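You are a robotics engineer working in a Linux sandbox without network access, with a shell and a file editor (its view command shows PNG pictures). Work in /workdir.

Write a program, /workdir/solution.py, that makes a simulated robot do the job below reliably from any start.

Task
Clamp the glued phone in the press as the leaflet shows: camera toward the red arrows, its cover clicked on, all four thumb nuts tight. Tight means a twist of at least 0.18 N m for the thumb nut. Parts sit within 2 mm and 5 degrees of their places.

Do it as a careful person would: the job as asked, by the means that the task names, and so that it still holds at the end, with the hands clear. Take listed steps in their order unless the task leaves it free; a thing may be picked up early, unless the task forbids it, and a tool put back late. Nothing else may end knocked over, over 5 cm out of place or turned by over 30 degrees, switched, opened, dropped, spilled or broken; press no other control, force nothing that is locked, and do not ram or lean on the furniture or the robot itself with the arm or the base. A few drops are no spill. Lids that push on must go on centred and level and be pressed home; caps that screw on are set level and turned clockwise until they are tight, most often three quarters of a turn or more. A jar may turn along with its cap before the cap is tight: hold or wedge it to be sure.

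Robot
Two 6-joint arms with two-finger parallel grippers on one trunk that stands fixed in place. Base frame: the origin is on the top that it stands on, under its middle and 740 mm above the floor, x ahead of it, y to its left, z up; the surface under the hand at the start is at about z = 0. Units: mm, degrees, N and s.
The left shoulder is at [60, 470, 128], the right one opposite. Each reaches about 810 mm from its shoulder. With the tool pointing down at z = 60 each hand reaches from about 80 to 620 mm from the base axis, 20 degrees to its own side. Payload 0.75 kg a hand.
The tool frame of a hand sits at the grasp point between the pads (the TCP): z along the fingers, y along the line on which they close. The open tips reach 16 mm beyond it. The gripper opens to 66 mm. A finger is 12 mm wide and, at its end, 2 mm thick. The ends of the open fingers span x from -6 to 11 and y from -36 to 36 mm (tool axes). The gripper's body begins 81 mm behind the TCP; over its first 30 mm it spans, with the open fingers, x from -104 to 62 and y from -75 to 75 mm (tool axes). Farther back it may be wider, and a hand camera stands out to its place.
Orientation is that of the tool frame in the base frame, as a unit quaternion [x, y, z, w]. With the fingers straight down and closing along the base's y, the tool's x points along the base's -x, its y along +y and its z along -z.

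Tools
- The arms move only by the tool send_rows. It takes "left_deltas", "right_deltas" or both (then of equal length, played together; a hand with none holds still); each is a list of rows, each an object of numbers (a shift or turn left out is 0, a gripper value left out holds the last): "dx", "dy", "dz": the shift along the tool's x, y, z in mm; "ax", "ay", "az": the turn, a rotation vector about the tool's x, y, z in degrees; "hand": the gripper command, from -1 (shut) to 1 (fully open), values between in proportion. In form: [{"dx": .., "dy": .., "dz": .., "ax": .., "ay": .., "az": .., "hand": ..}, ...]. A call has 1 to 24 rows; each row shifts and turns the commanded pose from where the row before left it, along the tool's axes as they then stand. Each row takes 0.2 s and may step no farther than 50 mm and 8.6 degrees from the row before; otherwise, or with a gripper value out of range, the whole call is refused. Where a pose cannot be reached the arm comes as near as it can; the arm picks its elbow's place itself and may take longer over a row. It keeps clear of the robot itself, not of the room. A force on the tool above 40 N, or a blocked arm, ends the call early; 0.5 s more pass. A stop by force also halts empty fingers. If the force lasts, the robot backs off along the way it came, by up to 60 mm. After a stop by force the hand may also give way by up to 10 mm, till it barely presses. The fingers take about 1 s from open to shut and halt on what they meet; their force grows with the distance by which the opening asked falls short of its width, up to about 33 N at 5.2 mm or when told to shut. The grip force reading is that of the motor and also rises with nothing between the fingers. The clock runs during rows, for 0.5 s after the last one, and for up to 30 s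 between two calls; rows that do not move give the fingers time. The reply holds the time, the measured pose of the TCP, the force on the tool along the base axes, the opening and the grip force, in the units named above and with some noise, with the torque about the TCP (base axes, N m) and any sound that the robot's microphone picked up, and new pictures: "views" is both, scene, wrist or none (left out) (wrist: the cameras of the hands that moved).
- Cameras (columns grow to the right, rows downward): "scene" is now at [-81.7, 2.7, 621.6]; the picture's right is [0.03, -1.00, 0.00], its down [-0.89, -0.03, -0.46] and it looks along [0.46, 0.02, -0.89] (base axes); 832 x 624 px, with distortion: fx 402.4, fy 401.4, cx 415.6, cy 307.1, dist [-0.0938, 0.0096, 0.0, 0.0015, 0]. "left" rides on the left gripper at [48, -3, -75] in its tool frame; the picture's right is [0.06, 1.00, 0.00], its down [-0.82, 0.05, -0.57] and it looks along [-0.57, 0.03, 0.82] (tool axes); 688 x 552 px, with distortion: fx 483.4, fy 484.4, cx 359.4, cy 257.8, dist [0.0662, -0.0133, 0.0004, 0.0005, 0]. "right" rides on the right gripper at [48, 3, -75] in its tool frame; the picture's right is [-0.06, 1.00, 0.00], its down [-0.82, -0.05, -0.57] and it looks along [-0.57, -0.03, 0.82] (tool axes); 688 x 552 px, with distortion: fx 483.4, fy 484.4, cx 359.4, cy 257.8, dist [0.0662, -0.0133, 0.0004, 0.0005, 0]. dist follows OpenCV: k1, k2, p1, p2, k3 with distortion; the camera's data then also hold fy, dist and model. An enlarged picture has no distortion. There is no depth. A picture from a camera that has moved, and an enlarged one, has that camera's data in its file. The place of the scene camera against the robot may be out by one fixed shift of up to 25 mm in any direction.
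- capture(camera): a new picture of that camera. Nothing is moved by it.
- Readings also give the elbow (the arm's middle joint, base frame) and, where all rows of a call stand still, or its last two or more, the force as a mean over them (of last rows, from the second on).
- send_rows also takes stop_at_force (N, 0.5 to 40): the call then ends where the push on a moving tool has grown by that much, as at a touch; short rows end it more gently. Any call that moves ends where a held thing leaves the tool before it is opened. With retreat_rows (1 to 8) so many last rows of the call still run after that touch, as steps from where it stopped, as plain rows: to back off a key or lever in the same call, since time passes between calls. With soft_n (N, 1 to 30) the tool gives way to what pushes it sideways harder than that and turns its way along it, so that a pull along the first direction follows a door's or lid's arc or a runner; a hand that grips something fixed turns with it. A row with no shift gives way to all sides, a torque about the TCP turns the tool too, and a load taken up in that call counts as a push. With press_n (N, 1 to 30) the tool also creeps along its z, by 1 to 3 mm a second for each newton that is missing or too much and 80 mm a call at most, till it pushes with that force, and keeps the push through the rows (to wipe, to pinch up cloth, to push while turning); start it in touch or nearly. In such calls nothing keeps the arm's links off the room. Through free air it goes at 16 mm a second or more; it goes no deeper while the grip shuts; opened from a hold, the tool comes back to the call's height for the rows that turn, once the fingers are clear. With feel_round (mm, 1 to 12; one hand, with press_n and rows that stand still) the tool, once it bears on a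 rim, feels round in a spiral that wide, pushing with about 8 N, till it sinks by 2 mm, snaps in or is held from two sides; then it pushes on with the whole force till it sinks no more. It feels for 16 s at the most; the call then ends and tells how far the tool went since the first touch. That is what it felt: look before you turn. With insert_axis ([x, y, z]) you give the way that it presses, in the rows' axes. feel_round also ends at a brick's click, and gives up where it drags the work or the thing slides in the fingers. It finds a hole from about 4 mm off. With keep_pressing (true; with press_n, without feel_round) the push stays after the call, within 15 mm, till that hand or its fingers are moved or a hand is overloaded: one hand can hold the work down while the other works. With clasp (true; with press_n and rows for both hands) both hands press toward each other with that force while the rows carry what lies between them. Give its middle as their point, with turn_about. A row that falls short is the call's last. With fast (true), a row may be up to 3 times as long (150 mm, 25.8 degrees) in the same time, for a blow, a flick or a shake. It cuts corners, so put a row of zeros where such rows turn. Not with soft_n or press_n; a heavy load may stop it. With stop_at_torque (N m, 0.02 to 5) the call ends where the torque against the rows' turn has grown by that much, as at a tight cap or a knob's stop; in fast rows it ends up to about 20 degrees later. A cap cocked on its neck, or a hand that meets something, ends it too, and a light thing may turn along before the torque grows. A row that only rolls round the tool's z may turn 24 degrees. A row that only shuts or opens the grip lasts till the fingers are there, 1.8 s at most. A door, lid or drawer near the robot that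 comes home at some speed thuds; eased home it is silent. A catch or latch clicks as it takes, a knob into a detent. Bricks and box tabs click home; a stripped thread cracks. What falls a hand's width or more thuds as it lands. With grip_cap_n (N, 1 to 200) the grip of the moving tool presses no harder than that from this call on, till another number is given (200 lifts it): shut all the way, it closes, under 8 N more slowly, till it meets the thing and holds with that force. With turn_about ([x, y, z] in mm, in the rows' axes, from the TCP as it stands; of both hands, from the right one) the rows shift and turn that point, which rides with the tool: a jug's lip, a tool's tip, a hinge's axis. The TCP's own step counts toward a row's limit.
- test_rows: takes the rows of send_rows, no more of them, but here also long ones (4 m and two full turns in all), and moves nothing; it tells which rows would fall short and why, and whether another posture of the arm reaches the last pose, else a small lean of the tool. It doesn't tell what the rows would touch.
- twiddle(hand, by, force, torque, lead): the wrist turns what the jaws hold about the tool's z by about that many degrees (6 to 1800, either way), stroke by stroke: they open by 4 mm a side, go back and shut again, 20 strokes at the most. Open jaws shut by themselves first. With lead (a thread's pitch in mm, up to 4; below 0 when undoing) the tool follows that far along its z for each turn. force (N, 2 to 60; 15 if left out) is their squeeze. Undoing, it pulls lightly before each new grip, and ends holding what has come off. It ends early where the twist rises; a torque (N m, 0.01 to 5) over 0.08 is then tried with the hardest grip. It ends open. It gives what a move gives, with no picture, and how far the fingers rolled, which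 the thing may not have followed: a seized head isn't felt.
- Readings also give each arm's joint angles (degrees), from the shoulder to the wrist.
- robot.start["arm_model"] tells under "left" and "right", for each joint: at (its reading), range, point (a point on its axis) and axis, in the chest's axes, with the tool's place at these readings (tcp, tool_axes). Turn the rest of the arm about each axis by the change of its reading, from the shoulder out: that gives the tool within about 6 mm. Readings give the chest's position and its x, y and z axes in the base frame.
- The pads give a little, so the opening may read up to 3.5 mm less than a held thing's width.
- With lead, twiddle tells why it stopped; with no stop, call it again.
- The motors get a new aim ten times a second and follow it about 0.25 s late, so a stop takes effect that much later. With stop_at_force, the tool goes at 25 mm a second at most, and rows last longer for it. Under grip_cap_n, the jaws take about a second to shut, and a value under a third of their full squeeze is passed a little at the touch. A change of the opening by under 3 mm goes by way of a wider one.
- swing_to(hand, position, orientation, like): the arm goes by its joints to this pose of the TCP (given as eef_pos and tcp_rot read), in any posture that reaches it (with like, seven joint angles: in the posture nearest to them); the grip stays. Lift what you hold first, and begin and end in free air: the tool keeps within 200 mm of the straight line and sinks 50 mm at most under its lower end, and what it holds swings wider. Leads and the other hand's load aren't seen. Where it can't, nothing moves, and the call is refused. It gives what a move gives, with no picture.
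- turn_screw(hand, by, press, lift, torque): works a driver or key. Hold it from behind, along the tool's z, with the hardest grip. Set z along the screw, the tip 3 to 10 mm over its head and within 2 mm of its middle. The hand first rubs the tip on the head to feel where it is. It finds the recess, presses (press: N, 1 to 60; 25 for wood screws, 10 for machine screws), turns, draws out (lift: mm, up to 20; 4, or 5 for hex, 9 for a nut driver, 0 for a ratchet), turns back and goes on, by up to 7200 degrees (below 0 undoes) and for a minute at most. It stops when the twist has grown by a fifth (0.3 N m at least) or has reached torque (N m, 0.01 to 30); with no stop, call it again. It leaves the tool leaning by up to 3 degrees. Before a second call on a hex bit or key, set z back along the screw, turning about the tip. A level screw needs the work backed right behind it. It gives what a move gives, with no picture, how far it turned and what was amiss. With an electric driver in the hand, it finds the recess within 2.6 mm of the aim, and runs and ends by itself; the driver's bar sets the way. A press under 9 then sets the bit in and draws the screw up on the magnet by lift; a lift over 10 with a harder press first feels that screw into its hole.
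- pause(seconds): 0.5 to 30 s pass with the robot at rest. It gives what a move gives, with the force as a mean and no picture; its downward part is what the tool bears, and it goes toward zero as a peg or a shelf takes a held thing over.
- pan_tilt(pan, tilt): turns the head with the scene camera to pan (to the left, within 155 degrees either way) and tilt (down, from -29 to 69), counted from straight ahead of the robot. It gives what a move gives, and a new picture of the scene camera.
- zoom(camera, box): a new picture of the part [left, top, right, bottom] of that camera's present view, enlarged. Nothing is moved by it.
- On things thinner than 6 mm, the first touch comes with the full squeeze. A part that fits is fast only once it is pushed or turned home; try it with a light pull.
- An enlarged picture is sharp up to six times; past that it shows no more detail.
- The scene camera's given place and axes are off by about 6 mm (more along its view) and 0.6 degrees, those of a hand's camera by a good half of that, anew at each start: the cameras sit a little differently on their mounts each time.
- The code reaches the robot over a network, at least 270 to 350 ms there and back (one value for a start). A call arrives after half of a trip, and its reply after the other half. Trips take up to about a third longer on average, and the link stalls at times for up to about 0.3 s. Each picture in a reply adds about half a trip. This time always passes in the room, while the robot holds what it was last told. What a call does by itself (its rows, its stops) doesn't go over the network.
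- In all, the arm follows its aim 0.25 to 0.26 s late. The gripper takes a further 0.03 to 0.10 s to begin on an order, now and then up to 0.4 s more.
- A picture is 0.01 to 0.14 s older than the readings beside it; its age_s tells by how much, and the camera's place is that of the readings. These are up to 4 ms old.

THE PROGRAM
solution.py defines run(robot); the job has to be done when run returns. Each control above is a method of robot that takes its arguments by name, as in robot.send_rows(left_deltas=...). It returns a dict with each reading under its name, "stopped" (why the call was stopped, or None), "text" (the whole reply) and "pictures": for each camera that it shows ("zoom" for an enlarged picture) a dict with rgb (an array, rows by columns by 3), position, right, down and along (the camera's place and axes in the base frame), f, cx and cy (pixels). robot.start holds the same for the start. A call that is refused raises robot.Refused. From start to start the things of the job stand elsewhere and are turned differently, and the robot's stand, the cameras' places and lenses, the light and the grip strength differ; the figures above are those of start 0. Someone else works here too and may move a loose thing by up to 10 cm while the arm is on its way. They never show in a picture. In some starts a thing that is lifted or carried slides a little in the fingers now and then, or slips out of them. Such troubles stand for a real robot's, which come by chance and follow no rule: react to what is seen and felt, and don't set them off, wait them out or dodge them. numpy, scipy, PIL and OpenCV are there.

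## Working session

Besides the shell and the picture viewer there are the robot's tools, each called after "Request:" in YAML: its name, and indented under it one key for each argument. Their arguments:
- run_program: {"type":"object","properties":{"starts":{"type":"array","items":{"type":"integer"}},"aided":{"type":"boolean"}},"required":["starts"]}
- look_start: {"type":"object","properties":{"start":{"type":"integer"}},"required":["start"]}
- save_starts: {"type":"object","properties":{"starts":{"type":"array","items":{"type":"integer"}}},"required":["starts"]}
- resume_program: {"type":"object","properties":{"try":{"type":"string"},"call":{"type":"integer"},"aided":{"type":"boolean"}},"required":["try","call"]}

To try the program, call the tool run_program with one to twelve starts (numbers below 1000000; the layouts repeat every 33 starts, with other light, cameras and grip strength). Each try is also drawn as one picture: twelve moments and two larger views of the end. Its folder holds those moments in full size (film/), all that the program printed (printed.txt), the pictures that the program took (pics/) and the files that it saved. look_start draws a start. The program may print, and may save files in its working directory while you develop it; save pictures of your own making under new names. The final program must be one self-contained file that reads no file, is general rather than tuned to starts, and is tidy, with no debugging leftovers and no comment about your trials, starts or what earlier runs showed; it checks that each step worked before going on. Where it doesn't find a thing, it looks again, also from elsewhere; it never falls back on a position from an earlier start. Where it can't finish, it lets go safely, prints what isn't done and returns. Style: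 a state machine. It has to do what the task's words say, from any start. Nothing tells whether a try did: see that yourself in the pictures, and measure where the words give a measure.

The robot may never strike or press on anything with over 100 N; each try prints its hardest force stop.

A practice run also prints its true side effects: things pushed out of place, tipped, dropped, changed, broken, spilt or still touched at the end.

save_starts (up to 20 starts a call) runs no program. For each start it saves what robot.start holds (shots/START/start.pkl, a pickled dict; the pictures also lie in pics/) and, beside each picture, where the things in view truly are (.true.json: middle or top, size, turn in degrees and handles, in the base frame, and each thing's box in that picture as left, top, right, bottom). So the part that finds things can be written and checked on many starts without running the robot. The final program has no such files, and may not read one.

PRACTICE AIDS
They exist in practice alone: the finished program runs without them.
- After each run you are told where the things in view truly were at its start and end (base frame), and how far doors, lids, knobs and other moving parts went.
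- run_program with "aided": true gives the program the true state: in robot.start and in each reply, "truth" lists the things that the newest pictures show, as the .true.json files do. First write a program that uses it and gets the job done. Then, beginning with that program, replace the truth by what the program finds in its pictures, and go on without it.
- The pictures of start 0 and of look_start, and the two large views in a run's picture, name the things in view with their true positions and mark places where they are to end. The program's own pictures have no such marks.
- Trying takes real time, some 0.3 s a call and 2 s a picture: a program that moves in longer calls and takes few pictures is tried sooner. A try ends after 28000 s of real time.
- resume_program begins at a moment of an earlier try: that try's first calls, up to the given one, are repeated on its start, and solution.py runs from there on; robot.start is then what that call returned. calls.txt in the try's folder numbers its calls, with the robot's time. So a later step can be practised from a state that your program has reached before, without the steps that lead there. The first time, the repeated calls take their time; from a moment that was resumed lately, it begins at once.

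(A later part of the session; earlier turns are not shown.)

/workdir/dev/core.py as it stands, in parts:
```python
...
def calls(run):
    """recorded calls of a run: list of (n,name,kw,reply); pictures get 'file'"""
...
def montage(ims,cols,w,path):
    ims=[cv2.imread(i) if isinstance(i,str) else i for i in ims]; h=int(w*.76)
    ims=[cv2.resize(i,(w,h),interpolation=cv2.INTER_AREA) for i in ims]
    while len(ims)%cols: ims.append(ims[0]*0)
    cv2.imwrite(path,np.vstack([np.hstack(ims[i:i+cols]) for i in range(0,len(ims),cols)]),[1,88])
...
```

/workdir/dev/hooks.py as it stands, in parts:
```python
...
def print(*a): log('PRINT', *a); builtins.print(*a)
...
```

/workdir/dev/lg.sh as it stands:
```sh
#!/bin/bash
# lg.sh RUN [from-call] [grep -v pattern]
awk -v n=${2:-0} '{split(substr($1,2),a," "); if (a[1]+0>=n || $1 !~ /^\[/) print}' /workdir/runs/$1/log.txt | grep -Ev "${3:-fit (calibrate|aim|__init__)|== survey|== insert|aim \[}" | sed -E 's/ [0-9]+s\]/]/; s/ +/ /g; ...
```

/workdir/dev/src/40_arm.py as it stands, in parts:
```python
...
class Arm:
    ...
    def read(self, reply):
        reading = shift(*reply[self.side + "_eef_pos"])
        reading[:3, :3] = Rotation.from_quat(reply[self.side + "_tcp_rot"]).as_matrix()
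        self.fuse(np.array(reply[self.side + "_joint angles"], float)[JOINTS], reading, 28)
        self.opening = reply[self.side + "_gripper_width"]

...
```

View /workdir/runs/020_start0/film.png

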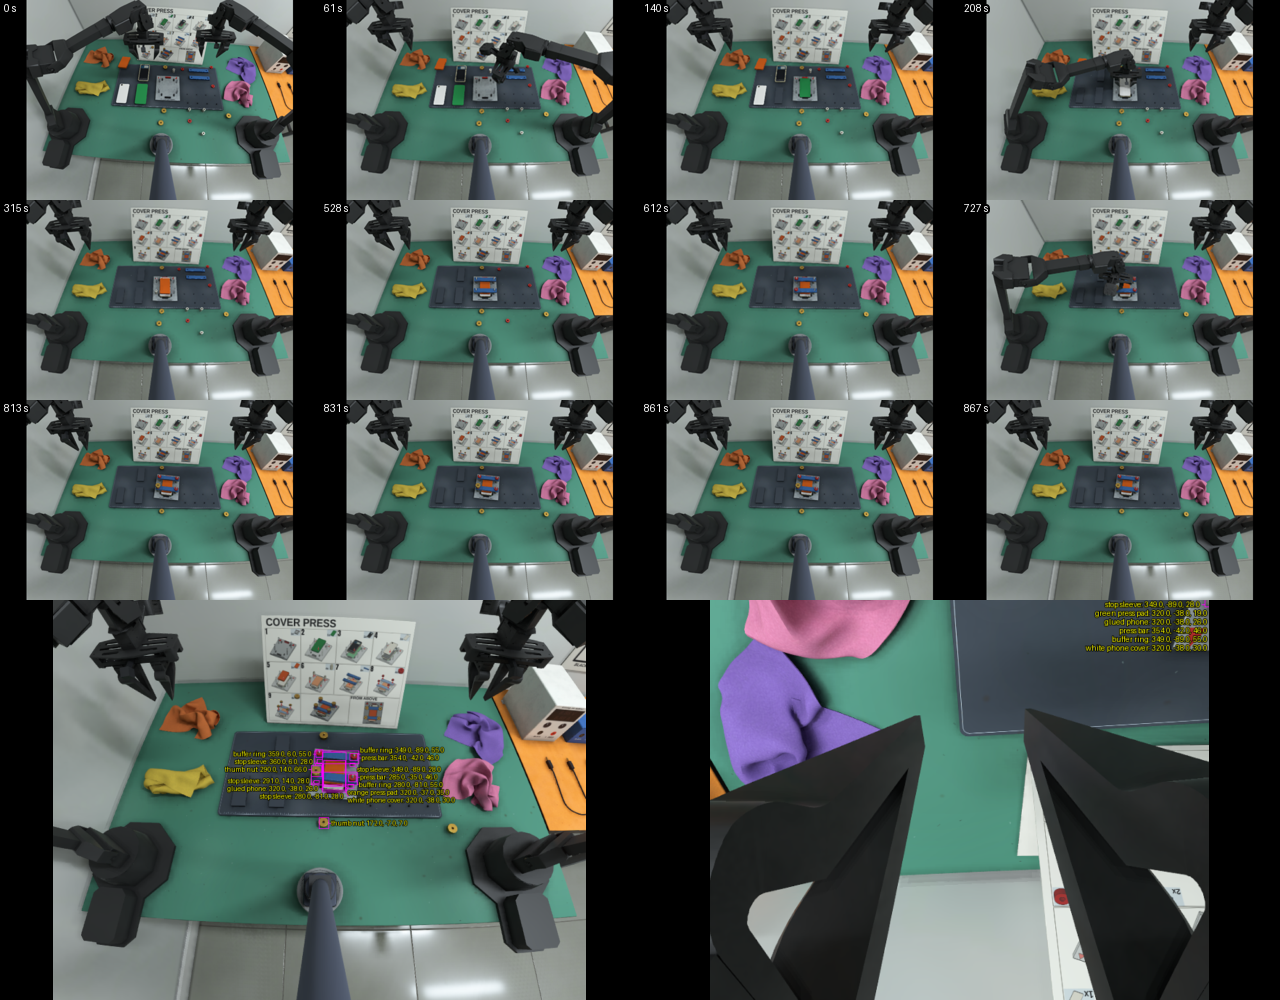

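```bash
cd /workdir && dev/lg.sh 020_start12 405 'fit |== survey' | head -30; echo; dev/lg.sh 020_start5 760 'fit |== survey' | head -40; echo; dev/lg.sh 020_start10 120 'fit |== survey' | head -30
```

```text
[405] edge [-1.47 0.02 0.30 0.15] tilt [-0.34 0.59] w1.2
[405] lower True at [-34.11 -48.15 48.54]
[406] edge [-1.29 -0.10 -0.72 -0.07] tilt [-0.41 0.21] w0
[406] lower True at [-34.27 -48.04 39.55]
[407] set_opening 29.9 -> 30.0
[408] == check ring right from [86.76 -111.74 3.58] t0 to [278.69 26.65 54.95] lean 0 cost 0.9 seat
[410] inspect ring [-0.54 -0.59 -0.19] TRUE [275.0, 26.0, 55.0] yaw 108.0 tilt 0 press [313.88 74.71] -0.12
[413] == fetch nut left from [435.04 44.48 12.95] t0 to [278.98 122.79 65.80] lean 0 cost 1.2 seat
[415] PRINT Setback in fetch: the nut is no longer where it was seen.
[415] == recover nut left from [435.04 44.48 12.95] t0 to [278.98 122.79 65.80] lean 0 cost 1.2 seat
[416] set_opening 36 -> 35.8
[421] == fetch nut left from [106.85 -27.74 6.49] t0 to [278.98 122.79 65.80] lean 0 cost 0.1 seat
[425] edge [0.24 -0.48 4.02 -0.17] tilt [-0.35 -0.06] {'down': np.False_}
[425] settle [0.24 -0.48 2.02 -0.17]
[426] edge [0.33 0.73 0.25 0.03] tilt [-0.20 -0.05] 
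[427] set_opening 0 -> 24.8
[428] == insert nut left from [106.85 -27.74 6.49] t0 to [278.98 122.79 65.80] lean 0 cost 0.1 seat
[430] look_in_hand True [1.67 -0.11 -3.04 0.06 -0.30 -0.02] w 24.8 est [276.01 122.26 92.18] TRUE [448.0, -41.0, 13.0] yaw 67.0 tilt 0
[430] sight_seat off [-0.07 -0.25 -0.30 -0.00 0.00 0.06] part in seat [-2.90 -0.28 26.68 -0.16 0.01 0.00]
[432] look_in_hand True [1.55 -0.10 -2.89 0.04 -0.42 -0.01] w 24.8 est [277.70 121.91 88.83] TRUE [448.0, -41.0, 13.0] yaw 67.0 tilt 0
[432] sight_seat off [-0.21 -0.39 -0.26 -0.00 0.00 0.02] part in seat [-1.07 -0.49 23.29 -0.20 -0.01 -0.00]
[433] edge [0.97 0.53 0.45 0.04] tilt [0.03 0.17] {'down': np.True_}
[434] edge [0.95 0.17 0.83 0.03] tilt [-0.16 0.39] {'down': np.False_}
[434] settle [0.56 -0.04 -0.67 0.03]
[435] edge [-0.14 -0.54 -2.01 0.14] tilt [-0.24 0.57] w0
[436] edge [-0.33 -0.25 -1.95 -0.15] tilt [-0.15 0.63] w0
[436] lower True at [-34.96 47.84 55.49]
[437] STOPPED send_rows stopped in row 8 (left hand): the held thing left the tool; the commanded pose is now the measured one
[437] PRINT Setback in insert: the left arm stopped: stopped in row 8 (left hand): the held thing left the tool; the commanded pose is now the measured one.
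[437] == recover nut left from [106.85 -27.74 6.49] t0 to [278.98 122.79 65.80] lean 0 cost 0.1 seat

[761] look_in_hand True [-0.22 1.31 -1.27 0.03 -0.77 -0.01] w 16.5 est [280.03 -16.70 86.43] TRUE [277.0, -21.0, 87.0] yaw -52.0 tilt 0
[761] sight_seat off [-0.57 -0.64 0.08 0.00 -0.00 0.08] part in seat [0.04 -1.08 31.40 -0.32 0.24 0.00]
[762] edge [1.88 1.13 -0.45 0.11] tilt [0.31 -0.37] {'down': np.True_}
[763] edge [-0.29 1.44 1.30 -0.12] tilt [0.31 0.37] {'down': np.False_}
[764] edge [0.03 -0.06 2.39 0.15] tilt [0.01 0.09] {'down': np.False_}
[764] settle [0.03 -0.06 0.89 0.15]
[765] edge [0.65 -0.21 -1.21 0.26] tilt [-0.34 0.05] w0
[765] lower True at [-36.22 -48.44 49.24]
[766] edge [0.79 -0.24 -0.56 0.07] tilt [-0.31 0.12] w0
[766] lower True at [-36.38 -48.41 38.59]
[767] set_opening 29.9 -> 29.5
[768] == check ring right from [133.90 -151.71 3.39] t0 to [280.56 -14.98 54.95] lean 0 cost 0.1 seat
[770] inspect ring [0.60 0.08 -0.63] TRUE [278.0, -19.0, 55.0] yaw -50.0 tilt 0 press [315.14 33.32] 0.53
[773] == fetch nut left from [138.47 -53.09 6.74] t0 to [279.70 80.99 65.80] lean 0 cost 0.5 seat
[777] edge [-0.48 -2.24 2.75 -0.06] tilt [-0.55 0.09] {'down': np.False_}
[778] edge [-1.01 -0.83 3.30 0.05] tilt [-0.14 0.09] {'down': np.False_}
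[779] edge [-0.13 -0.58 4.90 0.12] tilt [-0.17 -0.42] {'down': np.False_}
[779] settle [-0.13 -0.58 2.90 0.12]
[780] edge [-0.22 1.52 -1.96 0.08] tilt [0.41 -0.39] 
[781] edge [-0.27 0.78 -0.13 -0.12] tilt [0.18 -0.42] 
[782] set_opening 0 -> 24.7
[783] == insert nut left from [138.47 -53.09 6.74] t0 to [279.70 80.99 65.80] lean 0 cost 0.5 seat
[785] look_in_hand True [0.83 0.47 -2.73 -0.37 -0.07 0.08] w 24.7 est [279.43 82.23 93.02] TRUE [277.0, 78.0, 94.0] yaw -14.0 tilt 0
[785] sight_seat off [-0.33 -0.00 0.03 0.00 -0.00 -0.13] part in seat [0.06 1.24 27.19 -0.13 -0.11 -0.00]
[786] edge [-0.09 0.21 -0.71 0.16] tilt [0.61 0.14] {'down': np.True_}
[786] settle [-0.09 0.21 -2.21 0.16]
[787] edge [-0.09 0.82 -1.15 0.09] tilt [0.75 0.12] w0
[787] lower True at [-35.26 47.27 54.98]
[788] roll_to (-160.0,) twist -0.17 w 7.2 lag -1.03 tip [277.61 72.65 64.02]
[789] look_in_hand False [0.83 0.47 -2.73 -0.37 -0.07 0.08] w 7.2 est [278.47 71.72 70.26] TRUE [275.0, 87.0, 72.0] yaw -24.0 tilt 0
[789] PRINT Setback in insert: the nut is not in the fingers as it should be.
[789] == recover nut left from [138.47 -53.09 6.74] t0 to [279.70 80.99 65.80] lean 0 cost 0.5 seat
[790] set_opening 36 -> 36.0
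[796] PRINT Setback in survey: the press is not to be seen.
[796] == recover 
[800] PRINT Setback in survey: the press is not to be seen.
[800] == recover 
[804] PRINT Setback in survey: the press is not to be seen.
[804] == recover 
[808] PRINT Setback in survey: the press is not to be seen.

[123] PRINT Setback in survey: no cover that can be taken is to be seen.
[123] == recover 
[134] PRINT Setback in survey: no cover that can be taken is to be seen.
[134] == recover 
[145] PRINT Setback in survey: no cover that can be taken is to be seen.
[145] == recover 
[156] PRINT Setback in survey: no cover that can be taken is to be seen.
[156] == recover 
[167] PRINT Setback in survey: no cover that can be taken is to be seen.
[167] == recover 
[178] PRINT Setback in survey: no cover that can be taken is to be seen.
[178] == recover 
[189] PRINT Setback in survey: no cover that can be taken is to be seen.
[189] == give_up 
[189] == recover 
[189] == finish 
[189] PRINT Not done: cover not in place, orange pad not in place, sleeve not in place, sleeve not in place, sleeve not in place, sleeve not in place, bar not in place, b
[189] cpu 65
```

```bash
cd /workdir && cat dev/x5.py; ls runs | tail -8; dev/lg.sh 019_start2 383 'fit |== survey' | tail -70
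```

```text
def show(label, arm, r):
    t = next((l for l in r['text'].split('\n') if 'mean' in l and arm.side in l), '')
    log(label, 'mz', r[arm.side + '_moment'], 'w', arm.opening, 'grip', r[arm.side + '_grip_force'], 'q-aim', arm.angles - arm.aims, 'q6 %.1f' % arm.angles[5], t, r['stopped'] or '')
def where(job, label):
    arm = job.move.arm; v = arm.look(); b = job.bench
    goal = b.press @ job.move.seat.pose
    log(label, 'tip in seat', carry(inverse(goal) @ arm.tool, [0, 0, 16]), 'tilt', difference(shift(*arm.tool[:3,3]) @ turn(z=heading(arm.tool @ DOWN)) @ DOWN, arm.tool)[3:5], _truth(NUT, goal))
def roll(arm, by, pace=24, **o):
    count = int(abs(by) / pace) + 1
    arm.aims = arm.aims - np.r_[0, 0, 0, 0, 0, arm.sign * by]; arm.command = arm.command @ turn(z=by)
    return arm.send([{'az': by / count}] * count + [{'az': 0.0}] * 2, **o)
def screw_on(job):
    arm, rig = job.move.arm, job.rig
    target = job.sight_seat()
    for i in range(2):
        goal, bottom = job.holding_at(target, 4)
        arm.edge(goal, bottom, learn=False); where(job, 'down')
    for k in range(9):
        if k == 0: arm.set_opening(0, grip_cap_n=12)
        r = roll(arm, arm.sign * arm.aims[5] + 160); show(f'stroke {k}', arm, r); where(job, '   ')
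        tight = abs(r[arm.side + '_moment'][2]) > 0.15
        arm.set_opening(38)
        r = roll(arm, -320); show('  back', arm, r)
        goal = target @ turn(z=heading(arm.tool @ DOWN) - heading(target)) @ DOWN @ shift(z=-16 + 4)
        arm.edge(goal, [0, 0, 16], learn=False)
        if tight: break
        arm.set_opening(0, grip_cap_n=12)
    arm.set_opening(0, grip_cap_n=200)
    for k in range(14):
        r = roll(arm, 2.5); show(f'step {k}', arm, r)
        if k % 3 == 2: where(job, '   ')
        if abs(r[arm.side + '_moment'][2]) > 0.7: break
    arm.set_opening(38); where(job, 'open')
    rig.call('send_rows', **{arm.side + '_deltas': [{'dz': -20.0}, {'dz': -20.0}]}); where(job, 'up')
    return None
Job.screw_on = screw_on
_l = Job.look_in_hand
def look_in_hand(s, view):
    h = s.held; _l(s, view); s.held[:3, :3] = h[:3, :3]
Job.look_in_hand = look_in_hand
def resumed(job, name):
    job.bench.inspect([job.move.seat]); job.move = None
    for s in job.steps[6]: job.bench.seated.setdefault(s, s.pose)
    job.run(job.survey)
017_start12
017_start2
018_start2
019_start2
020_start0
020_start10
020_start12
020_start5
[403] == screw_on nut left from [142.85 174.85 6.96] t0 to [276.69 73.51 65.80] lean 0 cost 0.0 seat
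[404] look_in_hand [0.28 0.57 -3.43 -0.75 -0.14 -0.04] w 23.2 est [275.00 74.62 78.46] TRUE [273.0, 75.0, 79.0] yaw 99.0 tilt 0
[404] sight_seat off [0.15 0.14 -0.06 0.00 0.00 -0.46] part in seat [-1.84 0.97 12.73 0.41 0.05 0.00]
[405] edge [-1.28 0.25 -1.69 0.00] tilt [-0.06 0.39] {'learn': False}
[406] down tip in seat [0.17 -0.68 -1.69] tilt [0.08 -0.38] TRUE [275.0, 73.0, 72.0] yaw 99.0 tilt 0
[407] edge [-1.33 0.17 -1.59 -0.00] tilt [-0.05 0.40] {'learn': False}
[408] down tip in seat [0.20 -0.73 -1.66] tilt [0.12 -0.36] TRUE [275.0, 73.0, 72.0] yaw 99.0 tilt 0
[409] set_opening 0 -> 23.5
[410] stroke 0 mz [0.1, 0.05, 0.06] w 23.5 grip 13.3 q-aim [-0.29 -0.16 0.40 -0.05 -0.12 -0.00] q6 -160.0 left_mean force: [-1.38, 3.86, 8.91] 
[411] tip in seat [0.00 0.51 -2.26] tilt [-0.04 -0.20] TRUE [275.0, 73.0, 71.0] yaw -61.0 tilt 0
[412] set_opening 38 -> 38.5
[413] back mz [-0.39, -0.11, 0.02] w 38.5 grip 0.0 q-aim [-0.27 0.34 0.60 0.02 -0.32 -0.43] q6 159.6 left_mean force: [-4.54, 9.09, 0.1] 
[414] edge [0.02 0.16 3.16 -0.01] tilt [-0.18 -0.61] {'learn': False}
[415] set_opening 0 -> 23.7
[416] stroke 1 mz [0.2, 0.22, 0.07] w 23.4 grip 10.8 q-aim [-0.25 0.43 0.61 0.16 -0.39 -0.19] q6 -160.2 left_mean force: [-0.59, 0.54, 2.75] 
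[417] tip in seat [0.47 -0.02 -7.97] tilt [-0.11 -0.29] TRUE [275.0, 73.0, 70.0] yaw -18.0 tilt 0
[418] set_opening 38 -> 38.7
[419] back mz [0.17, 0.02, -0.03] w 38.7 grip 0.0 q-aim [-0.24 0.47 0.64 0.17 -0.47 -0.88] q6 159.1 left_mean force: [0.15, -1.36, 2.53] 
[420] edge [-0.04 -0.22 4.32 -0.03] tilt [-0.31 -0.70] {'learn': False}
[421] set_opening 0 -> 24.1
[422] stroke 2 mz [-0.01, -0.1, 0.08] w 23.5 grip 9.7 q-aim [-0.19 0.58 0.52 -0.08 -0.45 0.11] q6 -159.9 left_mean force: [0.68, 0.14, 1.42] 
[423] tip in seat [-0.96 1.08 -8.59] tilt [-0.55 -0.66] TRUE [275.0, 73.0, 69.0] yaw 29.0 tilt 0
[424] set_opening 38 -> 38.7
[425] back mz [0.33, 0.18, -0.09] w 38.7 grip 0.0 q-aim [-0.18 0.60 0.74 -0.03 -0.53 -0.40] q6 159.6 left_mean force: [1.82, -2.43, 1.92] 
[426] edge [-0.05 1.35 6.10 -0.28] tilt [0.02 -0.61] {'learn': False}
[427] set_opening 0 -> 22.3
[428] stroke 3 mz [-0.03, -0.13, 0.03] w 21.9 grip 10.4 q-aim [-0.20 0.89 0.51 -0.02 -0.23 0.12] q6 -159.9 left_mean force: [-0.65, 1.37, 1.77] 
[429] tip in seat [0.93 -0.34 -11.03] tilt [-0.44 -0.21] TRUE [275.0, 73.0, 69.0] yaw 72.0 tilt 0
[430] set_opening 38 -> 37.8
[431] back mz [-0.15, -0.22, -0.06] w 37.8 grip 0.0 q-aim [-0.19 0.91 0.48 0.06 -0.24 -0.79] q6 159.2 left_mean force: [0.29, -1.08, 0.43] 
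[432] edge [-0.17 0.24 7.15 -0.01] tilt [-0.60 -0.73] {'learn': False}
[433] set_opening 0 -> 21.9
[434] stroke 4 mz [-0.2, -0.24, 0.05] w 21.8 grip 10.8 q-aim [-0.15 0.97 0.68 -0.12 -0.17 -0.01] q6 -160.0 left_mean force: [-0.55, 1.81, -1.98] 
[435] tip in seat [-2.38 3.61 -12.41] tilt [-1.45 -0.94] TRUE [275.0, 75.0, 68.0] yaw 118.0 tilt 0
[436] set_opening 38 -> 38.1
[437] back mz [-0.4, -0.08, 0.0] w 38.1 grip 0.1 q-aim [-0.13 0.95 0.69 -0.07 -0.44 -0.40] q6 159.6 left_mean force: [0.48, 0.12, -0.8] 
[438] edge [-0.72 1.30 8.18 -0.33] tilt [-0.29 -0.39] {'learn': False}
[439] set_opening 0 -> 22.0
[440] stroke 5 mz [0.37, 0.14, 0.03] w 21.6 grip 12.3 q-aim [-0.27 1.00 0.85 -0.06 -0.55 0.28] q6 -159.7 left_mean force: [1.03, -0.83, 0.38] 
[441] tip in seat [0.96 0.71 -13.45] tilt [-0.60 -0.06] TRUE [275.0, 75.0, 67.0] yaw 163.0 tilt 0
[442] set_opening 38 -> 37.8
[443] back mz [-0.12, -0.12, -0.02] w 37.8 grip 0.2 q-aim [-0.22 0.97 0.83 0.07 -0.47 -0.31] q6 159.7 left_mean force: [-2.94, 5.68, -2.54] 
[444] edge [-0.17 -0.07 8.79 0.01] tilt [-0.68 -0.49] {'learn': False}
[445] set_opening 0 -> 22.3
[446] stroke 6 mz [-0.15, -0.03, 0.1] w 21.9 grip 10.2 q-aim [-0.33 1.09 0.71 -0.12 -0.63 0.49] q6 -159.5 left_mean force: [-0.36, 1.59, -0.23] 
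[447] tip in seat [0.14 0.89 -13.62] tilt [-0.75 -0.44] TRUE [275.0, 75.0, 66.0] yaw -152.0 tilt 0
[448] set_opening 38 -> 38.0
[449] back mz [-0.2, -0.09, -0.02] w 38.0 grip 0.0 q-aim [-0.20 1.03 0.72 -0.03 -0.38 -0.39] q6 159.6 left_mean force: [-1.07, 1.49, -1.43] 
[450] edge [0.39 -0.17 8.85 -0.28] tilt [-0.77 -0.71] {'learn': False}
[451] set_opening 0 -> 23.4
[452] stroke 7 mz [-0.19, 0.0, 0.24] w 22.2 grip 11.1 q-aim [-0.22 1.14 0.72 -0.15 -0.38 0.92] q6 -159.1 left_mean force: [0.08, 1.22, 0.16] 
[453] tip in seat [0.76 0.47 -13.95] tilt [-0.76 -0.06] TRUE [275.0, 75.0, 66.0] yaw 75.0 tilt 0
[454] set_opening 38 -> 38.0
[455] back mz [0.03, 0.02, 0.0] w 38.0 grip 0.0 q-aim [-0.20 1.09 0.72 0.08 -0.41 -0.11] q6 159.9 left_mean force: [2.02, -2.05, -0.94] 
[456] edge [-0.15 0.17 9.55 0.01] tilt [-0.71 -0.51] {'learn': False}
[457] set_opening 0 -> 21.7
[458] step 0 mz [0.13, -0.13, 0.29] w 21.7 grip 30.5 q-aim [-0.22 1.09 0.73 -0.18 -0.45 1.24] q6 158.7 left_mean force: [-0.38, 0.96, 0.41] 
[459] step 1 mz [-0.28, -0.35, 0.45] w 21.4 grip 30.9 q-aim [-0.24 1.10 0.72 -0.14 -0.42 1.69] q6 156.7 left_mean force: [-2.14, 4.33, 0.28] 
[460] step 2 mz [-0.11, -0.31, 0.49] w 21.4 grip 30.7 q-aim [-0.26 1.13 0.69 -0.09 -0.41 1.80] q6 154.3 left_mean force: [-1.57, 3.69, 0.08] 
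[461] tip in seat [-0.45 1.59 -13.50] tilt [-0.98 -0.54] TRUE [275.0, 75.0, 66.0] yaw 72.0 tilt 0
[462] step 3 mz [-0.28, -0.4, 0.53] w 21.4 grip 30.6 q-aim [-0.28 1.13 0.69 -0.01 -0.41 1.96] q6 152.0 left_mean force: [-2.61, 4.2, 0.06] 
[463] step 4 mz [0.12, 0.13, 0.59] w 21.4 grip 30.3 q-aim [-0.32 1.12 0.70 0.08 -0.43 2.20] q6 149.7 left_mean force: [-3.44, 5.44, 0.08] 
[464] step 5 mz [-0.01, 0.1, 0.67] w 21.8 grip 30.5 q-aim [-0.33 1.12 0.70 0.10 -0.42 2.38] q6 147.4 left_mean force: [-0.43, 0.9, -0.1] 
[465] tip in seat [-0.32 1.47 -13.68] tilt [-0.89 -0.73] TRUE [275.0, 75.0, 66.0] yaw 66.0 tilt 0
[466] step 6 mz [0.01, 0.04, 0.67] w 21.8 grip 30.7 q-aim [-0.34 1.13 0.70 0.11 -0.42 2.52] q6 145.0 left_mean force: [-0.45, 1.36, -0.22] 
[467] step 7 mz [0.32, 0.18, 0.72] w 21.8 grip 31.1 q-aim [-0.32 1.12 0.70 0.08 -0.43 2.50] q6 142.5 left_mean force: [2.19, -4.58, 0.39] 
[468] set_opening 38 -> 37.9
[469] open tip in seat [0.15 1.28 -13.82] tilt [-0.84 -0.59] TRUE [275.0, 75.0, 66.0] yaw 61.0 tilt 0
[471] up tip in seat [-1.20 3.22 14.91] tilt [-1.91 -1.17] TRUE [275.0, 75.0, 66.0] yaw 61.0 tilt 0
[471] cpu 4
```

```bash
cd /workdir && ls runs/020_start0/pics | tail -32 | tr '\n' ' '; ls runs/020_start5/pics | tail -32 | tr '\n' ' '; ls runs/019_start2/pics | tr '\n' ' '; cat dev/core.py
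```

```text
452_zoom.json 452_zoom.png 453_scene.json 453_scene.png 454_zoom.json 454_zoom.png 455_scene.json 455_scene.png 456_zoom.json 456_zoom.png 457_scene.json 457_scene.png 458_zoom.json 458_zoom.png 459_scene.json 459_scene.png 460_zoom.json 460_zoom.png 461_scene.json 461_scene.png 462_zoom.json 462_zoom.png 463_scene.json 463_scene.png 464_zoom.json 464_zoom.png 465_scene.json 465_scene.png 466_zoom.json 466_zoom.png 467_scene.json 467_scene.png 858_zoom.json 858_zoom.png 859_scene.json 859_scene.png 860_zoom.json 860_zoom.png 861_scene.json 861_scene.png 862_zoom.json 862_zoom.png 863_scene.json 863_scene.png 864_zoom.json 864_zoom.png 865_scene.json 865_scene.png 866_zoom.json 866_zoom.png 867_scene.json 867_scene.png 868_zoom.json 868_zoom.png 869_scene.json 869_scene.png 870_zoom.json 870_zoom.png 871_scene.json 871_scene.png 872_zoom.json 872_zoom.png 873_scene.json 873_scene.png 433_zoom.json 433_zoom.png 435_scene.json 435_scene.png 436_zoom.json 436_zoom.png 438_left.json 438_left.png 447_left.json 447_left.png 453_left.json 453_left.png 455_left.json 455_left.png 457_left.json 457_left.png 461_left.json 461_left.png 467_left.json 467_left.png 473_left.json 473_left.png 480_left.json 480_left.png 486_left.json 486_left.png 492_left.json 492_left.png 498_left.json 498_left.png 505_left.json 505_left.png 513_left.json 513_left.png 517_left.json 517_left.png 521_left.json 521_left.png 523_left.json 523_left.png import glob,pickle,json,sys,os,time
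_src=sorted(glob.glob('/workdir/dev/src/*.py'))
for _f in _src: exec(compile(open(_f).read(),_f,'exec'))
np.set_printoptions(precision=2,suppress=True,floatmode='fixed',linewidth=200)
class Still:
    class Refused(Exception): pass
    def __init__(s,n): s.start=pickle.load(open(f'/workdir/shots/{n}/start.pkl','rb'))
def truth(n): return json.load(open(f'/workdir/shots/{n}/pics/000_scene.true.json'))['things']
def calls(run):
    """recorded calls of a run: list of (n,name,kw,reply); pictures get 'file'"""
    f=open(f'{run}/calls.pkl','rb'); out=[]
    try:
        while True: out.append(pickle.load(f))
    except Exception: pass
    files=sorted(glob.glob(f'{run}/pics/*.png'),key=lambda p:int(os.path.basename(p).split('_')[0]))
    for n,name,kw,r in out:
        if isinstance(r,dict):
            for c,p in r.get('pictures',{}).items():
                g=next((x for x in files if x.endswith(f'_{c}.png')),None); p['file']=g
                if g: files.remove(g)
    return out
def load(r):
    return dict(r,pictures={c:dict(p,rgb=cv2.imread(p['file'])[...,::-1]) for c,p in r.get('pictures',{}).items()})
class End(BaseException): pass
class Replay:
    class Refused(Exception): pass
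    def __init__(s,run,stop=10**9): s.C=calls(run); s.start=load(s.C[0][3]); s.i=1; s.stop=stop
    def __getattr__(s,name):
        def call(**kw):
            if s.i>=len(s.C) or s.C[s.i][0]>s.stop: raise End()
            n,nm,k,r=s.C[s.i]; s.i+=1; s.n=n
            if nm!=name: print('replay differs at',n,nm,name); raise End()
            if isinstance(r,str): raise s.Refused(r)
            return load(r)
        return call
def montage(ims,cols,w,path):
    ims=[cv2.imread(i) if isinstance(i,str) else i for i in ims]; h=int(w*.76)
    ims=[cv2.resize(i,(w,h),interpolation=cv2.INTER_AREA) for i in ims]
    while len(ims)%cols: ims.append(ims[0]*0)
    cv2.imwrite(path,np.vstack([np.hstack(ims[i:i+cols]) for i in range(0,len(ims),cols)]),[1,88])
def tiles(run):
    c=pickle.load(open(f'{run}/cal.pkl','rb')); C=calls(run); k=max(i for i,e in enumerate(C) if e[1]=='capture' and e[2]['camera']=='scene')
    return c,View(load(C[k][3])['pictures']['scene'],c['scene']),[View(load(e[3])['pictures']['zoom'],c['scene']) for e in C[k+1:] if e[1]=='zoom' and e[2]['camera']=='scene']
def ortho(views,x0,x1,y0,y1,z,res):
    g=np.dstack([*np.meshgrid(np.arange(x1,x0,-res),np.arange(y1,y0,-res),indexing='ij')]); g=np.dstack([g,np.full(g.shape[:2],z)])
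    im=np.zeros(g.shape,np.float32)
    for v in views:
        u=v.pixels(g); m=v.inside(u,2); im[m]=v.sample(u)[m]
    return np.ascontiguousarray(im[...,::-1]).astype(np.uint8)
def M(cal): return np.array([cal.equations(*e)[0] for e in cal.sightings])*cal.SIGHT_SPREAD
def views(run):
    out=[]
    for t,d,a,b in pickle.load(open(f'{run}/views.pkl','rb')):
        v=View.__new__(View); v.__dict__.update(d); v.blurs={}; v.rgb=v.rgb.astype(np.float32); out.append((t,v,a,b))
    return out
def bgr(v,label=''):
    im=np.ascontiguousarray(v.rgb[...,::-1]).astype(np.uint8); cv2.putText(im,label,(4,20),0,.7,(0,255,255),2); return im
_w=open('/workdir/dev/wrap.py').read(); exec(_w[_w.index('def overlay'):_w.index('def _shown')])
KINDS={'green press pad':GREEN_PAD,'glued phone':PHONE,'white phone cover':COVER,'orange press pad':ORANGE_PAD,'press bar':BAR,'stop sleeve':SLEEVE,'buffer ring':RING,'thumb nut':NUT}
def tpose(t):
    k=KINDS[t['name']]; return k,shift(*t['centre'])@turn(z=0 if k.round else t['yaw']+(0 if k is BAR else 90))
def modelfit(make,g,obs,rounds=4,prior=1.0):
    """obs: [view,pose,spread,blockers]; make(g)->shape. Fits the numbers in g."""
    keys=list(g); g0=dict(g)
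    for it in range(rounds):
        H=np.eye(len(keys))/prior**2; b=np.array([(g0[k]-g[k])/prior**2 for k in keys]); S=make(g); Sk=[make({**g,k:g[k]+.05}) for k in keys]; sh=[]
        for o in obs:
            v,P,sp,bl=o; P,s=fit(v,S,P,sp,bl,slack=1.2 if it<2 else .5); o[1]=P; sh.append(s); R=[];Jg=[];Jp=[]
            for i,body in enumerate(S):
                if not body.edged: continue
                oth=[Body(x.points,edged=False) for x in S if x is not body and x.planes is not None]
                ol=Outline(v,[body]+oth,P,bl)
                if len(ol.points)<3: continue
                d,st=ol.nearest_edges(v,max(3,(1.0 if it<2 else .4)*v.pixels_per_mm(P[:3,3]))); ok=st>8
                if not ok.any(): continue
                def sup(bd,Pp):
                    u=v.pixels(carry(Pp,bd.points)); return (ol.normals@u.T).max(1)
                s0=sup(body,P); R.append(d[ok]); Jg.append(np.array([(sup(x[i],P)-s0)/.05 for x in Sk]).T[ok]); Jp.append(np.array([(sup(body,nudged(P,e*.05))-s0)/.05 for e in np.eye(6)]).T[ok])
            if not R: continue
            r,Jg,Jp=np.concatenate(R),np.vstack(Jg),np.vstack(Jp); w=1/(1+(r/(2 if it<2 else 1))**2)
            Hp=Jp.T@(Jp*w[:,None])+np.diag((np.array(sp)+1e-3)**-2.); Hx=Jg.T@(Jp*w[:,None])
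            H+=Jg.T@(Jg*w[:,None])-Hx@np.linalg.solve(Hp,Hx.T); b+=Jg.T@(w*r)-Hx@np.linalg.solve(Hp,Jp.T@(w*r))
        for k,a in zip(keys,np.linalg.solve(H,b)): g[k]+=a
    print({k:round(float(a),2) for k,a in g.items()},'share',np.round(np.percentile(sh,[0,50,100]),2),len(obs))
    return g
def truetiles(st,run='runs/009_start%d'):
    c,s,T=tiles(run%st); ph=[t for t in truth(st%33) if t['name']=='glued phone'][0]['centre']
    P=shift(310,ph[1]-142,16); W=P@inverse(c['press'])
    for v in [s]+T: v.pose=W@v.pose
    return P,s,T
class TileRig(Rig):
    """scene camera emulated from stored tiles"""
    def __init__(s,st,run='runs/009_start%d'):
        Rig.__init__(s,Still(st%33)); s.P,s.scene,s.T=truetiles(st,run)
    def look(s,points=None):
        if points is None: return s.scene
        l,t,r,b=s.scene.box_round(points); k=832/(r-l); mid=points.mean(0)
        v=View(dict(rgb=np.zeros((624,832,3)),f=s.scene.focal[0]*k,cx=0,cy=0),s.scene.pose); v.centre=np.array([416,312])-v.pixels(mid)
        d=np.dstack([(np.moveaxis(np.indices((624,832)),0,-1)[...,::-1]-v.centre)/v.focal,np.ones((624,832))]); X=carry(v.pose,d*500); best=np.full((624,832),9.)
        for w in [s.scene]+s.T:
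            if w is not s.scene and np.abs(w.pixels(mid)-[416,312]).max()>1100: continue
            u=w.pixels(X); m=np.abs((u-[416,312])/[414,310]).max(-1); m=np.where(m<1,m,10) if w is not s.scene else m*0+5
            k=m<best; v.rgb[k]=w.sample(u)[k]; best[k]=m[k]
        return v
class ShotRig(Rig):
    """scene camera replayed from an x3 run"""
    def __init__(s,st,run='runs/011_start%d'):
        Rig.__init__(s,Still(st%33)); V=views(run%st); s.scene=V[0][1]; s.P=V[0][3]; s.Z=[(a,v) for t,v,a,b in V if t=='z']
    def look(s,points=None):
        if points is None: return s.scene
        m=points.mean(0); w=np.ptp(s.scene.pixels(points),axis=0).max()
        v=min(s.Z,key=lambda z:np.linalg.norm((z[0]-m)[:2]))[1]; [z[1].blurs.clear() for z in s.Z]; return v
```

```bash
cd /workdir && cat > tmp/v1.py <<'E'
exec(open('dev/core.py').read())
def pic(run,n):
    C=calls('runs/'+run)
    return [p['file'] for e in C if e[0]==n and isinstance(e[3],dict) for p in e[3].get('pictures',{}).values()][0]
fs=[pic('020_start0',373),pic('020_start5',785),pic('020_start5',789),pic('019_start2',417),pic('019_start2',453),pic('020_start0',397)]
ims=[cv2.imread(f) for f in fs]
ims=[i[170:470,160:560] if i.shape[1]==688 else i for i in ims]
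montage(ims,3,520,'tmp/a.jpg')
E
python3 tmp/v1.py
```

```text
Traceback (most recent call last):
  File "/workdir/tmp/v1.py", line 5, in <module>
    fs=[pic('020_start0',373),pic('020_start5',785),pic('020_start5',789),pic('019_start2',417),pic('019_start2',453),pic('020_start0',397)]
                                                                                                                      ~~~^^^^^^^^^^^^^^^^^^
  File "/workdir/tmp/v1.py", line 4, in pic
    return [p['file'] for e in C if e[0]==n and isinstance(e[3],dict) for p in e[3].get('pictures',{}).values()][0]
           ~~~~~~~~~~~~~~~~~~~~~~~~~~~~~~~~~~~~~~~~~~~~~~~~~~~~~~~~~~~~~~~~~~~~~~~~~~~~~~~~~~~~~~~~~~~~~~~~~~~~~^^^
IndexError: list index out of range
```

View /workdir/tmp/a.jpg

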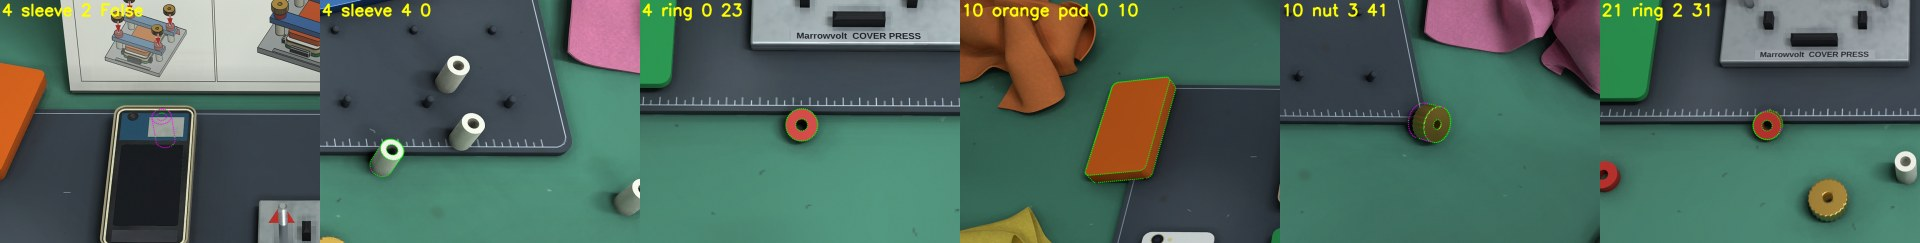

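```bash
cd /workdir && cat >> dev/core.py <<'E'
def pic(run,n):
    """file of the first picture taken at or after call n"""
    return next(p['file'] for e in calls('/workdir/runs/'+run) if e[0]>=n and isinstance(e[3],dict) for p in e[3].get('pictures',{}).values())
E
cat > tmp/v1.py <<'E'
exec(open('dev/core.py').read())
fs=[pic('020_start0',373),pic('020_start5',785),pic('020_start5',789),pic('020_start0',398),pic('020_start5',793),pic('020_start12',442)]
print(fs)
ims=[cv2.imread(f) for f in fs]
ims=[i[170:470,160:560] if i.shape[1]==688 else i for i in ims]
montage(ims,3,520,'tmp/a.jpg')
E
python3 tmp/v1.py
```

```text
['/workdir/runs/020_start0/pics/412_left.png', '/workdir/runs/020_start5/pics/838_left.png', '/workdir/runs/020_start5/pics/842_left.png', '/workdir/runs/020_start0/pics/440_zoom.png', '/workdir/runs/020_start5/pics/846_zoom.png', '/workdir/runs/020_start12/pics/484_zoom.png']
```

View /workdir/tmp/a.jpg

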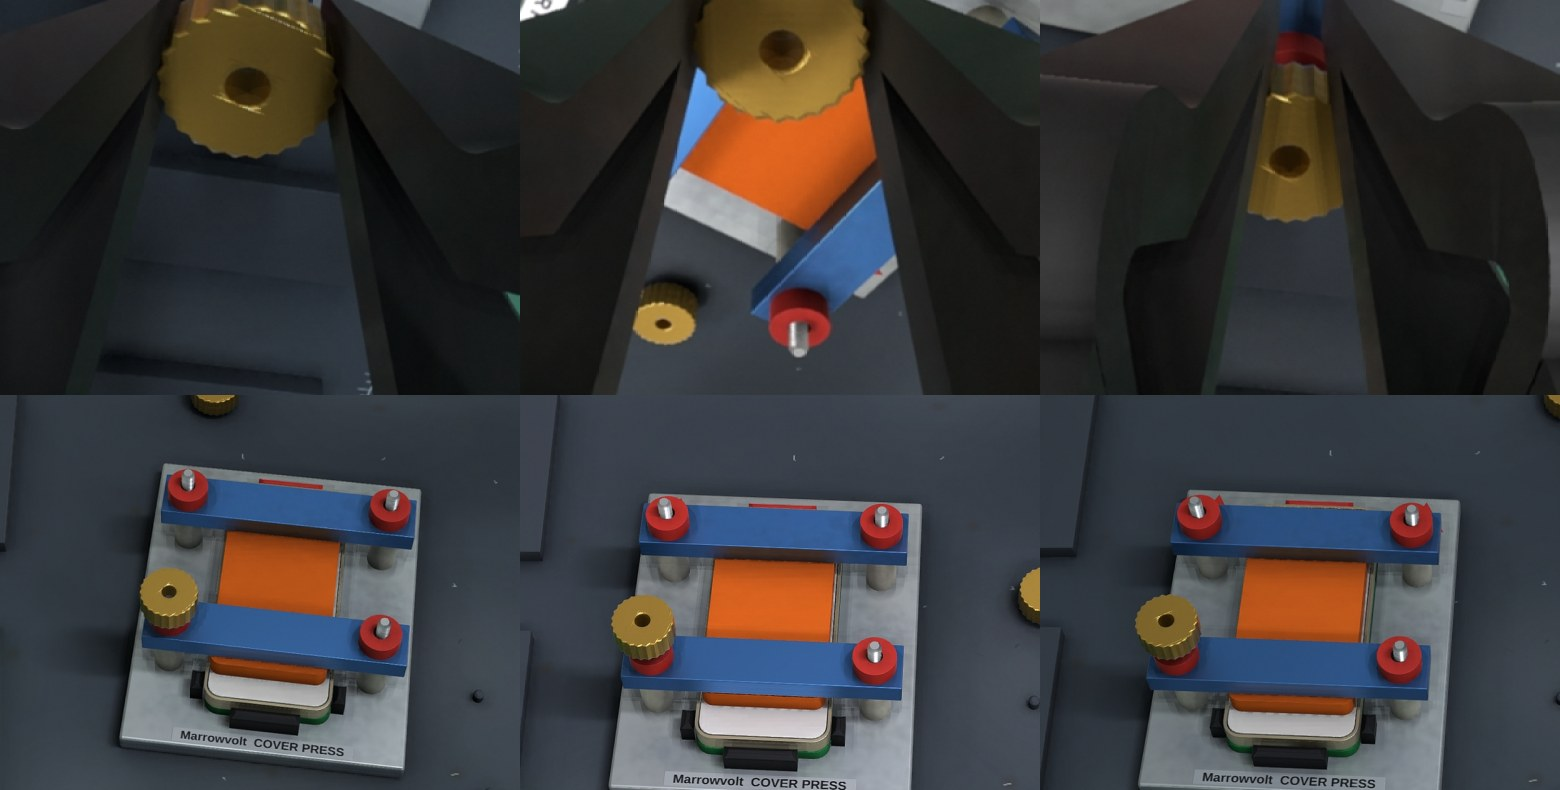

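```bash
cd /workdir && dev/lg.sh 020_start0 360 'fit |== survey' | head -16; echo; dev/lg.sh 020_start10 95 'fit (cal|aim)|== survey' | head -24; dev/lg.sh 018_start2 383 'fit |== survey' | cut -c1-150 | head -50
```

```text
[362] settle [0.92 0.20 0.37 -0.29]
[363] edge [-0.11 0.91 1.02 0.02] tilt [-0.10 0.38] 
[364] set_opening 0 -> 24.6
[365] == insert nut left from [109.43 3.62 6.52] t0 to [276.76 18.91 65.80] lean 0 cost 0.2 seat
[367] look_in_hand True [1.70 -0.39 -3.46 0.38 0.15 0.02] w 24.6 est [274.38 18.77 90.76] TRUE [272.0, 23.0, 91.0] yaw 163.0 tilt 0
[367] sight_seat off [0.41 0.06 -0.17 -0.00 0.00 -0.20] part in seat [-2.79 -0.21 25.13 -0.15 -0.04 -0.00]
[369] look_in_hand True [1.51 -0.36 -3.18 0.38 -0.00 0.02] w 24.6 est [277.09 19.36 88.01] TRUE [275.0, 24.0, 89.0] yaw 163.0 tilt 1
[369] sight_seat off [0.24 0.00 -0.32 -0.00 0.00 -0.19] part in seat [0.09 0.45 22.52 -0.10 -0.00 -0.00]
[370] edge [-0.28 0.64 -0.07 0.05] tilt [0.06 -0.11] {'down': np.True_}
[370] settle [-0.28 0.64 -1.57 0.05]
[371] edge [0.32 0.19 -1.83 0.08] tilt [0.04 -0.14] w0
[371] lower True at [-35.05 47.81 55.31]
[372] roll_to (-160.0,) twist -0.08 w 22.7 lag -0.50 tip [276.80 20.12 60.49]
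[373] look_in_hand True [0.52 -0.42 -6.88 0.35 -0.14 0.02] w 22.7 est [276.31 19.48 71.06] TRUE [275.0, 23.0, 72.0] yaw 166.0 tilt 0
[373] sight_seat off [-0.29 -0.20 0.47 -0.00 0.00 156.96] part in seat [-0.16 0.77 4.80 1.04 -0.25 -0.00]
[373] sits True

[95] == check phone left from [401.50 165.83 17.33] t0 to [303.75 24.09 26.00] lean 0 cost 1.0 seat
[97] fit look_at_press 0.78 [0.03 -0.01 -0.00 0.00 0.00 -0.00]
[97] fit inspect 1.00 [-0.12 -0.18 -0.00 0.00 0.00 -0.06]
[97] inspect phone [-0.12 -0.18 -0.06] TRUE [310.0, 25.0, 26.0] yaw -90.0 tilt 0 press [303.78 24.08] -0.16
[98] fit look_at_press 0.78 [-0.00 0.00 -0.00 0.00 0.00 0.00]
[100] == fetch cover left from [257.18 268.65 15.13] t0 to [303.78 24.08 29.50] lean 0 cost 1.0 seat
[102] fit fetch 1.00 [0.36 0.44 0.59 -0.04 -0.18 0.14]
[103] settle [-1.15 0.10 -1.35 -0.13]
[104] edge [-0.98 0.02 -0.88 -0.13] tilt [0.09 0.12] 
[105] set_opening 0 -> 53.7
[106] == insert cover left from [257.18 268.65 15.13] t0 to [303.78 24.08 29.50] lean 0 cost 1.0 seat
[107] STOPPED send_rows stopped in row 15 (left hand): the held thing left the tool; the commanded pose is now the measured one
[107] PRINT Setback in insert: the left arm stopped: stopped in row 15 (left hand): the held thing left the tool; the commanded pose is now the measured one.
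[107] == recover cover left from [257.18 268.65 15.13] t0 to [303.78 24.08 29.50] lean 0 cost 1.0 seat
[108] set_opening 66 -> 66.2
[113] fit look_at_press 0.69 [0.01 -0.00 -0.00 0.00 0.00 -0.00]
[123] PRINT Setback in survey: no cover that can be taken is to be seen.
[123] == recover 
[124] fit look_at_press 0.68 [0.00 0.00 -0.00 0.00 0.00 0.00]
[134] PRINT Setback in survey: no cover that can be taken is to be seen.
[134] == recover 
[135] fit look_at_press 0.68 [0.00 -0.00 -0.00 0.00 0.00 0.00]
[145] PRINT Setback in survey: no cover that can be taken is to be seen.
[145] == recover 
[384] inspect ring NOT SEATED TRUE [345.0, 74.0, 55.0] yaw -78.0 tilt 0
[387] == fetch nut left from [142.84 174.84 6.97] t0 to [276.69 73.51 65.80] lean 0 cost 0.0 seat
[391] edge [0.12 -1.53 3.16 0.19] tilt [-0.14 -0.49] {'down': np.False_}
[392] edge [0.18 -0.39 3.28 0.14] tilt [0.17 -0.58] {'down': np.False_}
[392] settle True [0.18 -0.39 1.28 0.14]
[393] edge [-0.96 -0.34 -0.18 -0.02] tilt [0.14 -0.59] 
[394] set_opening 0 -> 23.9
[395] == insert nut left from [142.84 174.84 6.97] t0 to [276.69 73.51 65.80] lean 0 cost 0.0 seat
[397] look_in_hand [-0.48 0.57 -3.04 -0.38 -2.66 0.08] w 23.1 est [276.99 73.40 91.69] TRUE [275.0, 74.0, 92.0] yaw 99.0 tilt 1
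[397] sight_seat off [0.31 0.13 0.12 0.00 0.00 -0.43] part in seat [-0.01 -0.24 25.77 -2.47 -0.99 -0.01]
[399] look_in_hand [-0.66 0.54 -2.85 -0.04 -3.13 0.17] w 23.1 est [276.56 73.56 89.27] TRUE [275.0, 74.0, 90.0] yaw 99.0 tilt 3
[399] sight_seat off [0.17 0.25 0.17 0.00 0.00 -0.37] part in seat [-0.30 -0.19 23.30 -0.31 -0.04 0.00]
[399] aim [0.17 0.25 0.17 0.00 0.00 -0.37]
[400] edge [-0.10 -0.08 0.83 0.03] tilt [-0.03 -0.17] {'down': np.True_}
[400] settle True [-0.10 -0.08 -0.67 0.03]
[400] == screw_on nut left from [142.84 174.84 6.97] t0 to [276.69 73.51 65.80] lean 0 cost 0.0 seat
[401] look_in_hand [-0.68 0.52 -2.85 0.08 -3.25 0.23] w 23.1 est [276.36 73.78 80.46] TRUE [274.0, 74.0, 81.0] yaw 99.0 tilt 3
[401] sight_seat off [0.34 0.17 0.12 0.00 0.00 -0.46] part in seat [-0.68 0.10 14.54 -0.00 0.25 -0.00]
[402] edge [0.39 -0.13 -3.27 0.03] tilt [0.25 -0.13] {'learn': False}
[402] REPLY {'stopped': None} time_s: 743.5 | left_eef_pos: [273.0, 74.4, 85.2] | left_wrist_force: [5.3, -6.1, 16.5] | left_moment: [0.41, 0.21, -0.0
[403] down tool in seat [-0.67 0.14 7.14] tilt [-2.69 -1.69] q [60.93 23.84 84.44 1.98 75.02 0.03] TRUE [274.0, 74.0, 74.0] yaw 99.0 tilt 2
[404] edge [-1.02 0.48 -1.74 0.04] tilt [0.74 0.34] {'learn': False}
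[404] REPLY {'stopped': None} time_s: 745.7 | left_eef_pos: [274.3, 74.0, 82.6] | left_wrist_force: [2.9, -4.7, 9.7] | left_moment: [0.27, 0.18, 0.0] 
[405] down tool in seat [0.66 -0.29 4.95] tilt [-2.20 -1.24] q [60.88 23.72 85.05 1.82 73.89 0.01] TRUE [275.0, 73.0, 72.0] yaw 99.0 tilt 0
[406] STOPPED twiddle the arm has no room for the strokes
[406] REPLY {'stopped': 'the arm has no room for the strokes'} time_s: 775.5 | left_eef_pos: [273.8, 73.7, 85.4] | left_wrist_force: [-2.2, 2.1, 1.0] 
[407] twiddled 360 tool in seat [-1.55 0.12 7.64] tilt [-3.23 -1.26] q [61.16 24.01 84.07 1.30 75.42 -128.30] TRUE [275.0, 74.0, 71.0] yaw -55.0 tilt 
[408] STOPPED twiddle the arm has no room for the strokes
[408] REPLY {'stopped': 'the arm has no room for the strokes'} time_s: 804.1 | left_eef_pos: [273.9, 73.8, 85.8] | left_wrist_force: [3.8, -5.0, 2.4] 
[409] twiddled 720 tool in seat [-1.52 0.82 8.10] tilt [-3.47 -1.22] q [61.19 24.05 83.93 1.16 75.70 -148.56] TRUE [275.0, 73.0, 71.0] yaw -130.0 tilt
[410] REPLY {'stopped': None} time_s: 872.4 | left_eef_pos: [274.5, 73.4, 85.9] | left_wrist_force: [-1.9, 2.9, -1.8] | left_mean force: [-1.05, 1.95,
[411] twiddled 1800 tool in seat [-0.97 0.17 8.13] tilt [-3.05 -1.42] q [61.00 24.02 83.97 1.53 75.42 -148.92] TRUE [275.0, 73.0, 70.0] yaw -24.0 tilt
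[412] STOPPED twiddle the arm has no room for the strokes
[412] REPLY {'stopped': 'the arm has no room for the strokes'} time_s: 899.7 | left_eef_pos: [274.4, 73.4, 86.2] | left_wrist_force: [1.9, -2.6, 0.9] 
[413] twiddled 1800 tool in seat [-1.02 0.44 8.46] tilt [-3.09 -1.54] q [60.94 24.01 83.92 1.63 75.57 -149.15] TRUE [275.0, 73.0, 70.0] yaw -35.0 tilt
[415] up tool in seat [0.57 2.23 29.91] tilt [-5.00 -2.32] q [60.78 24.14 79.57 1.37 81.85 -149.42] TRUE [277.0, 75.0, 90.0] yaw -38.0 tilt 8
[415] cpu 4
```

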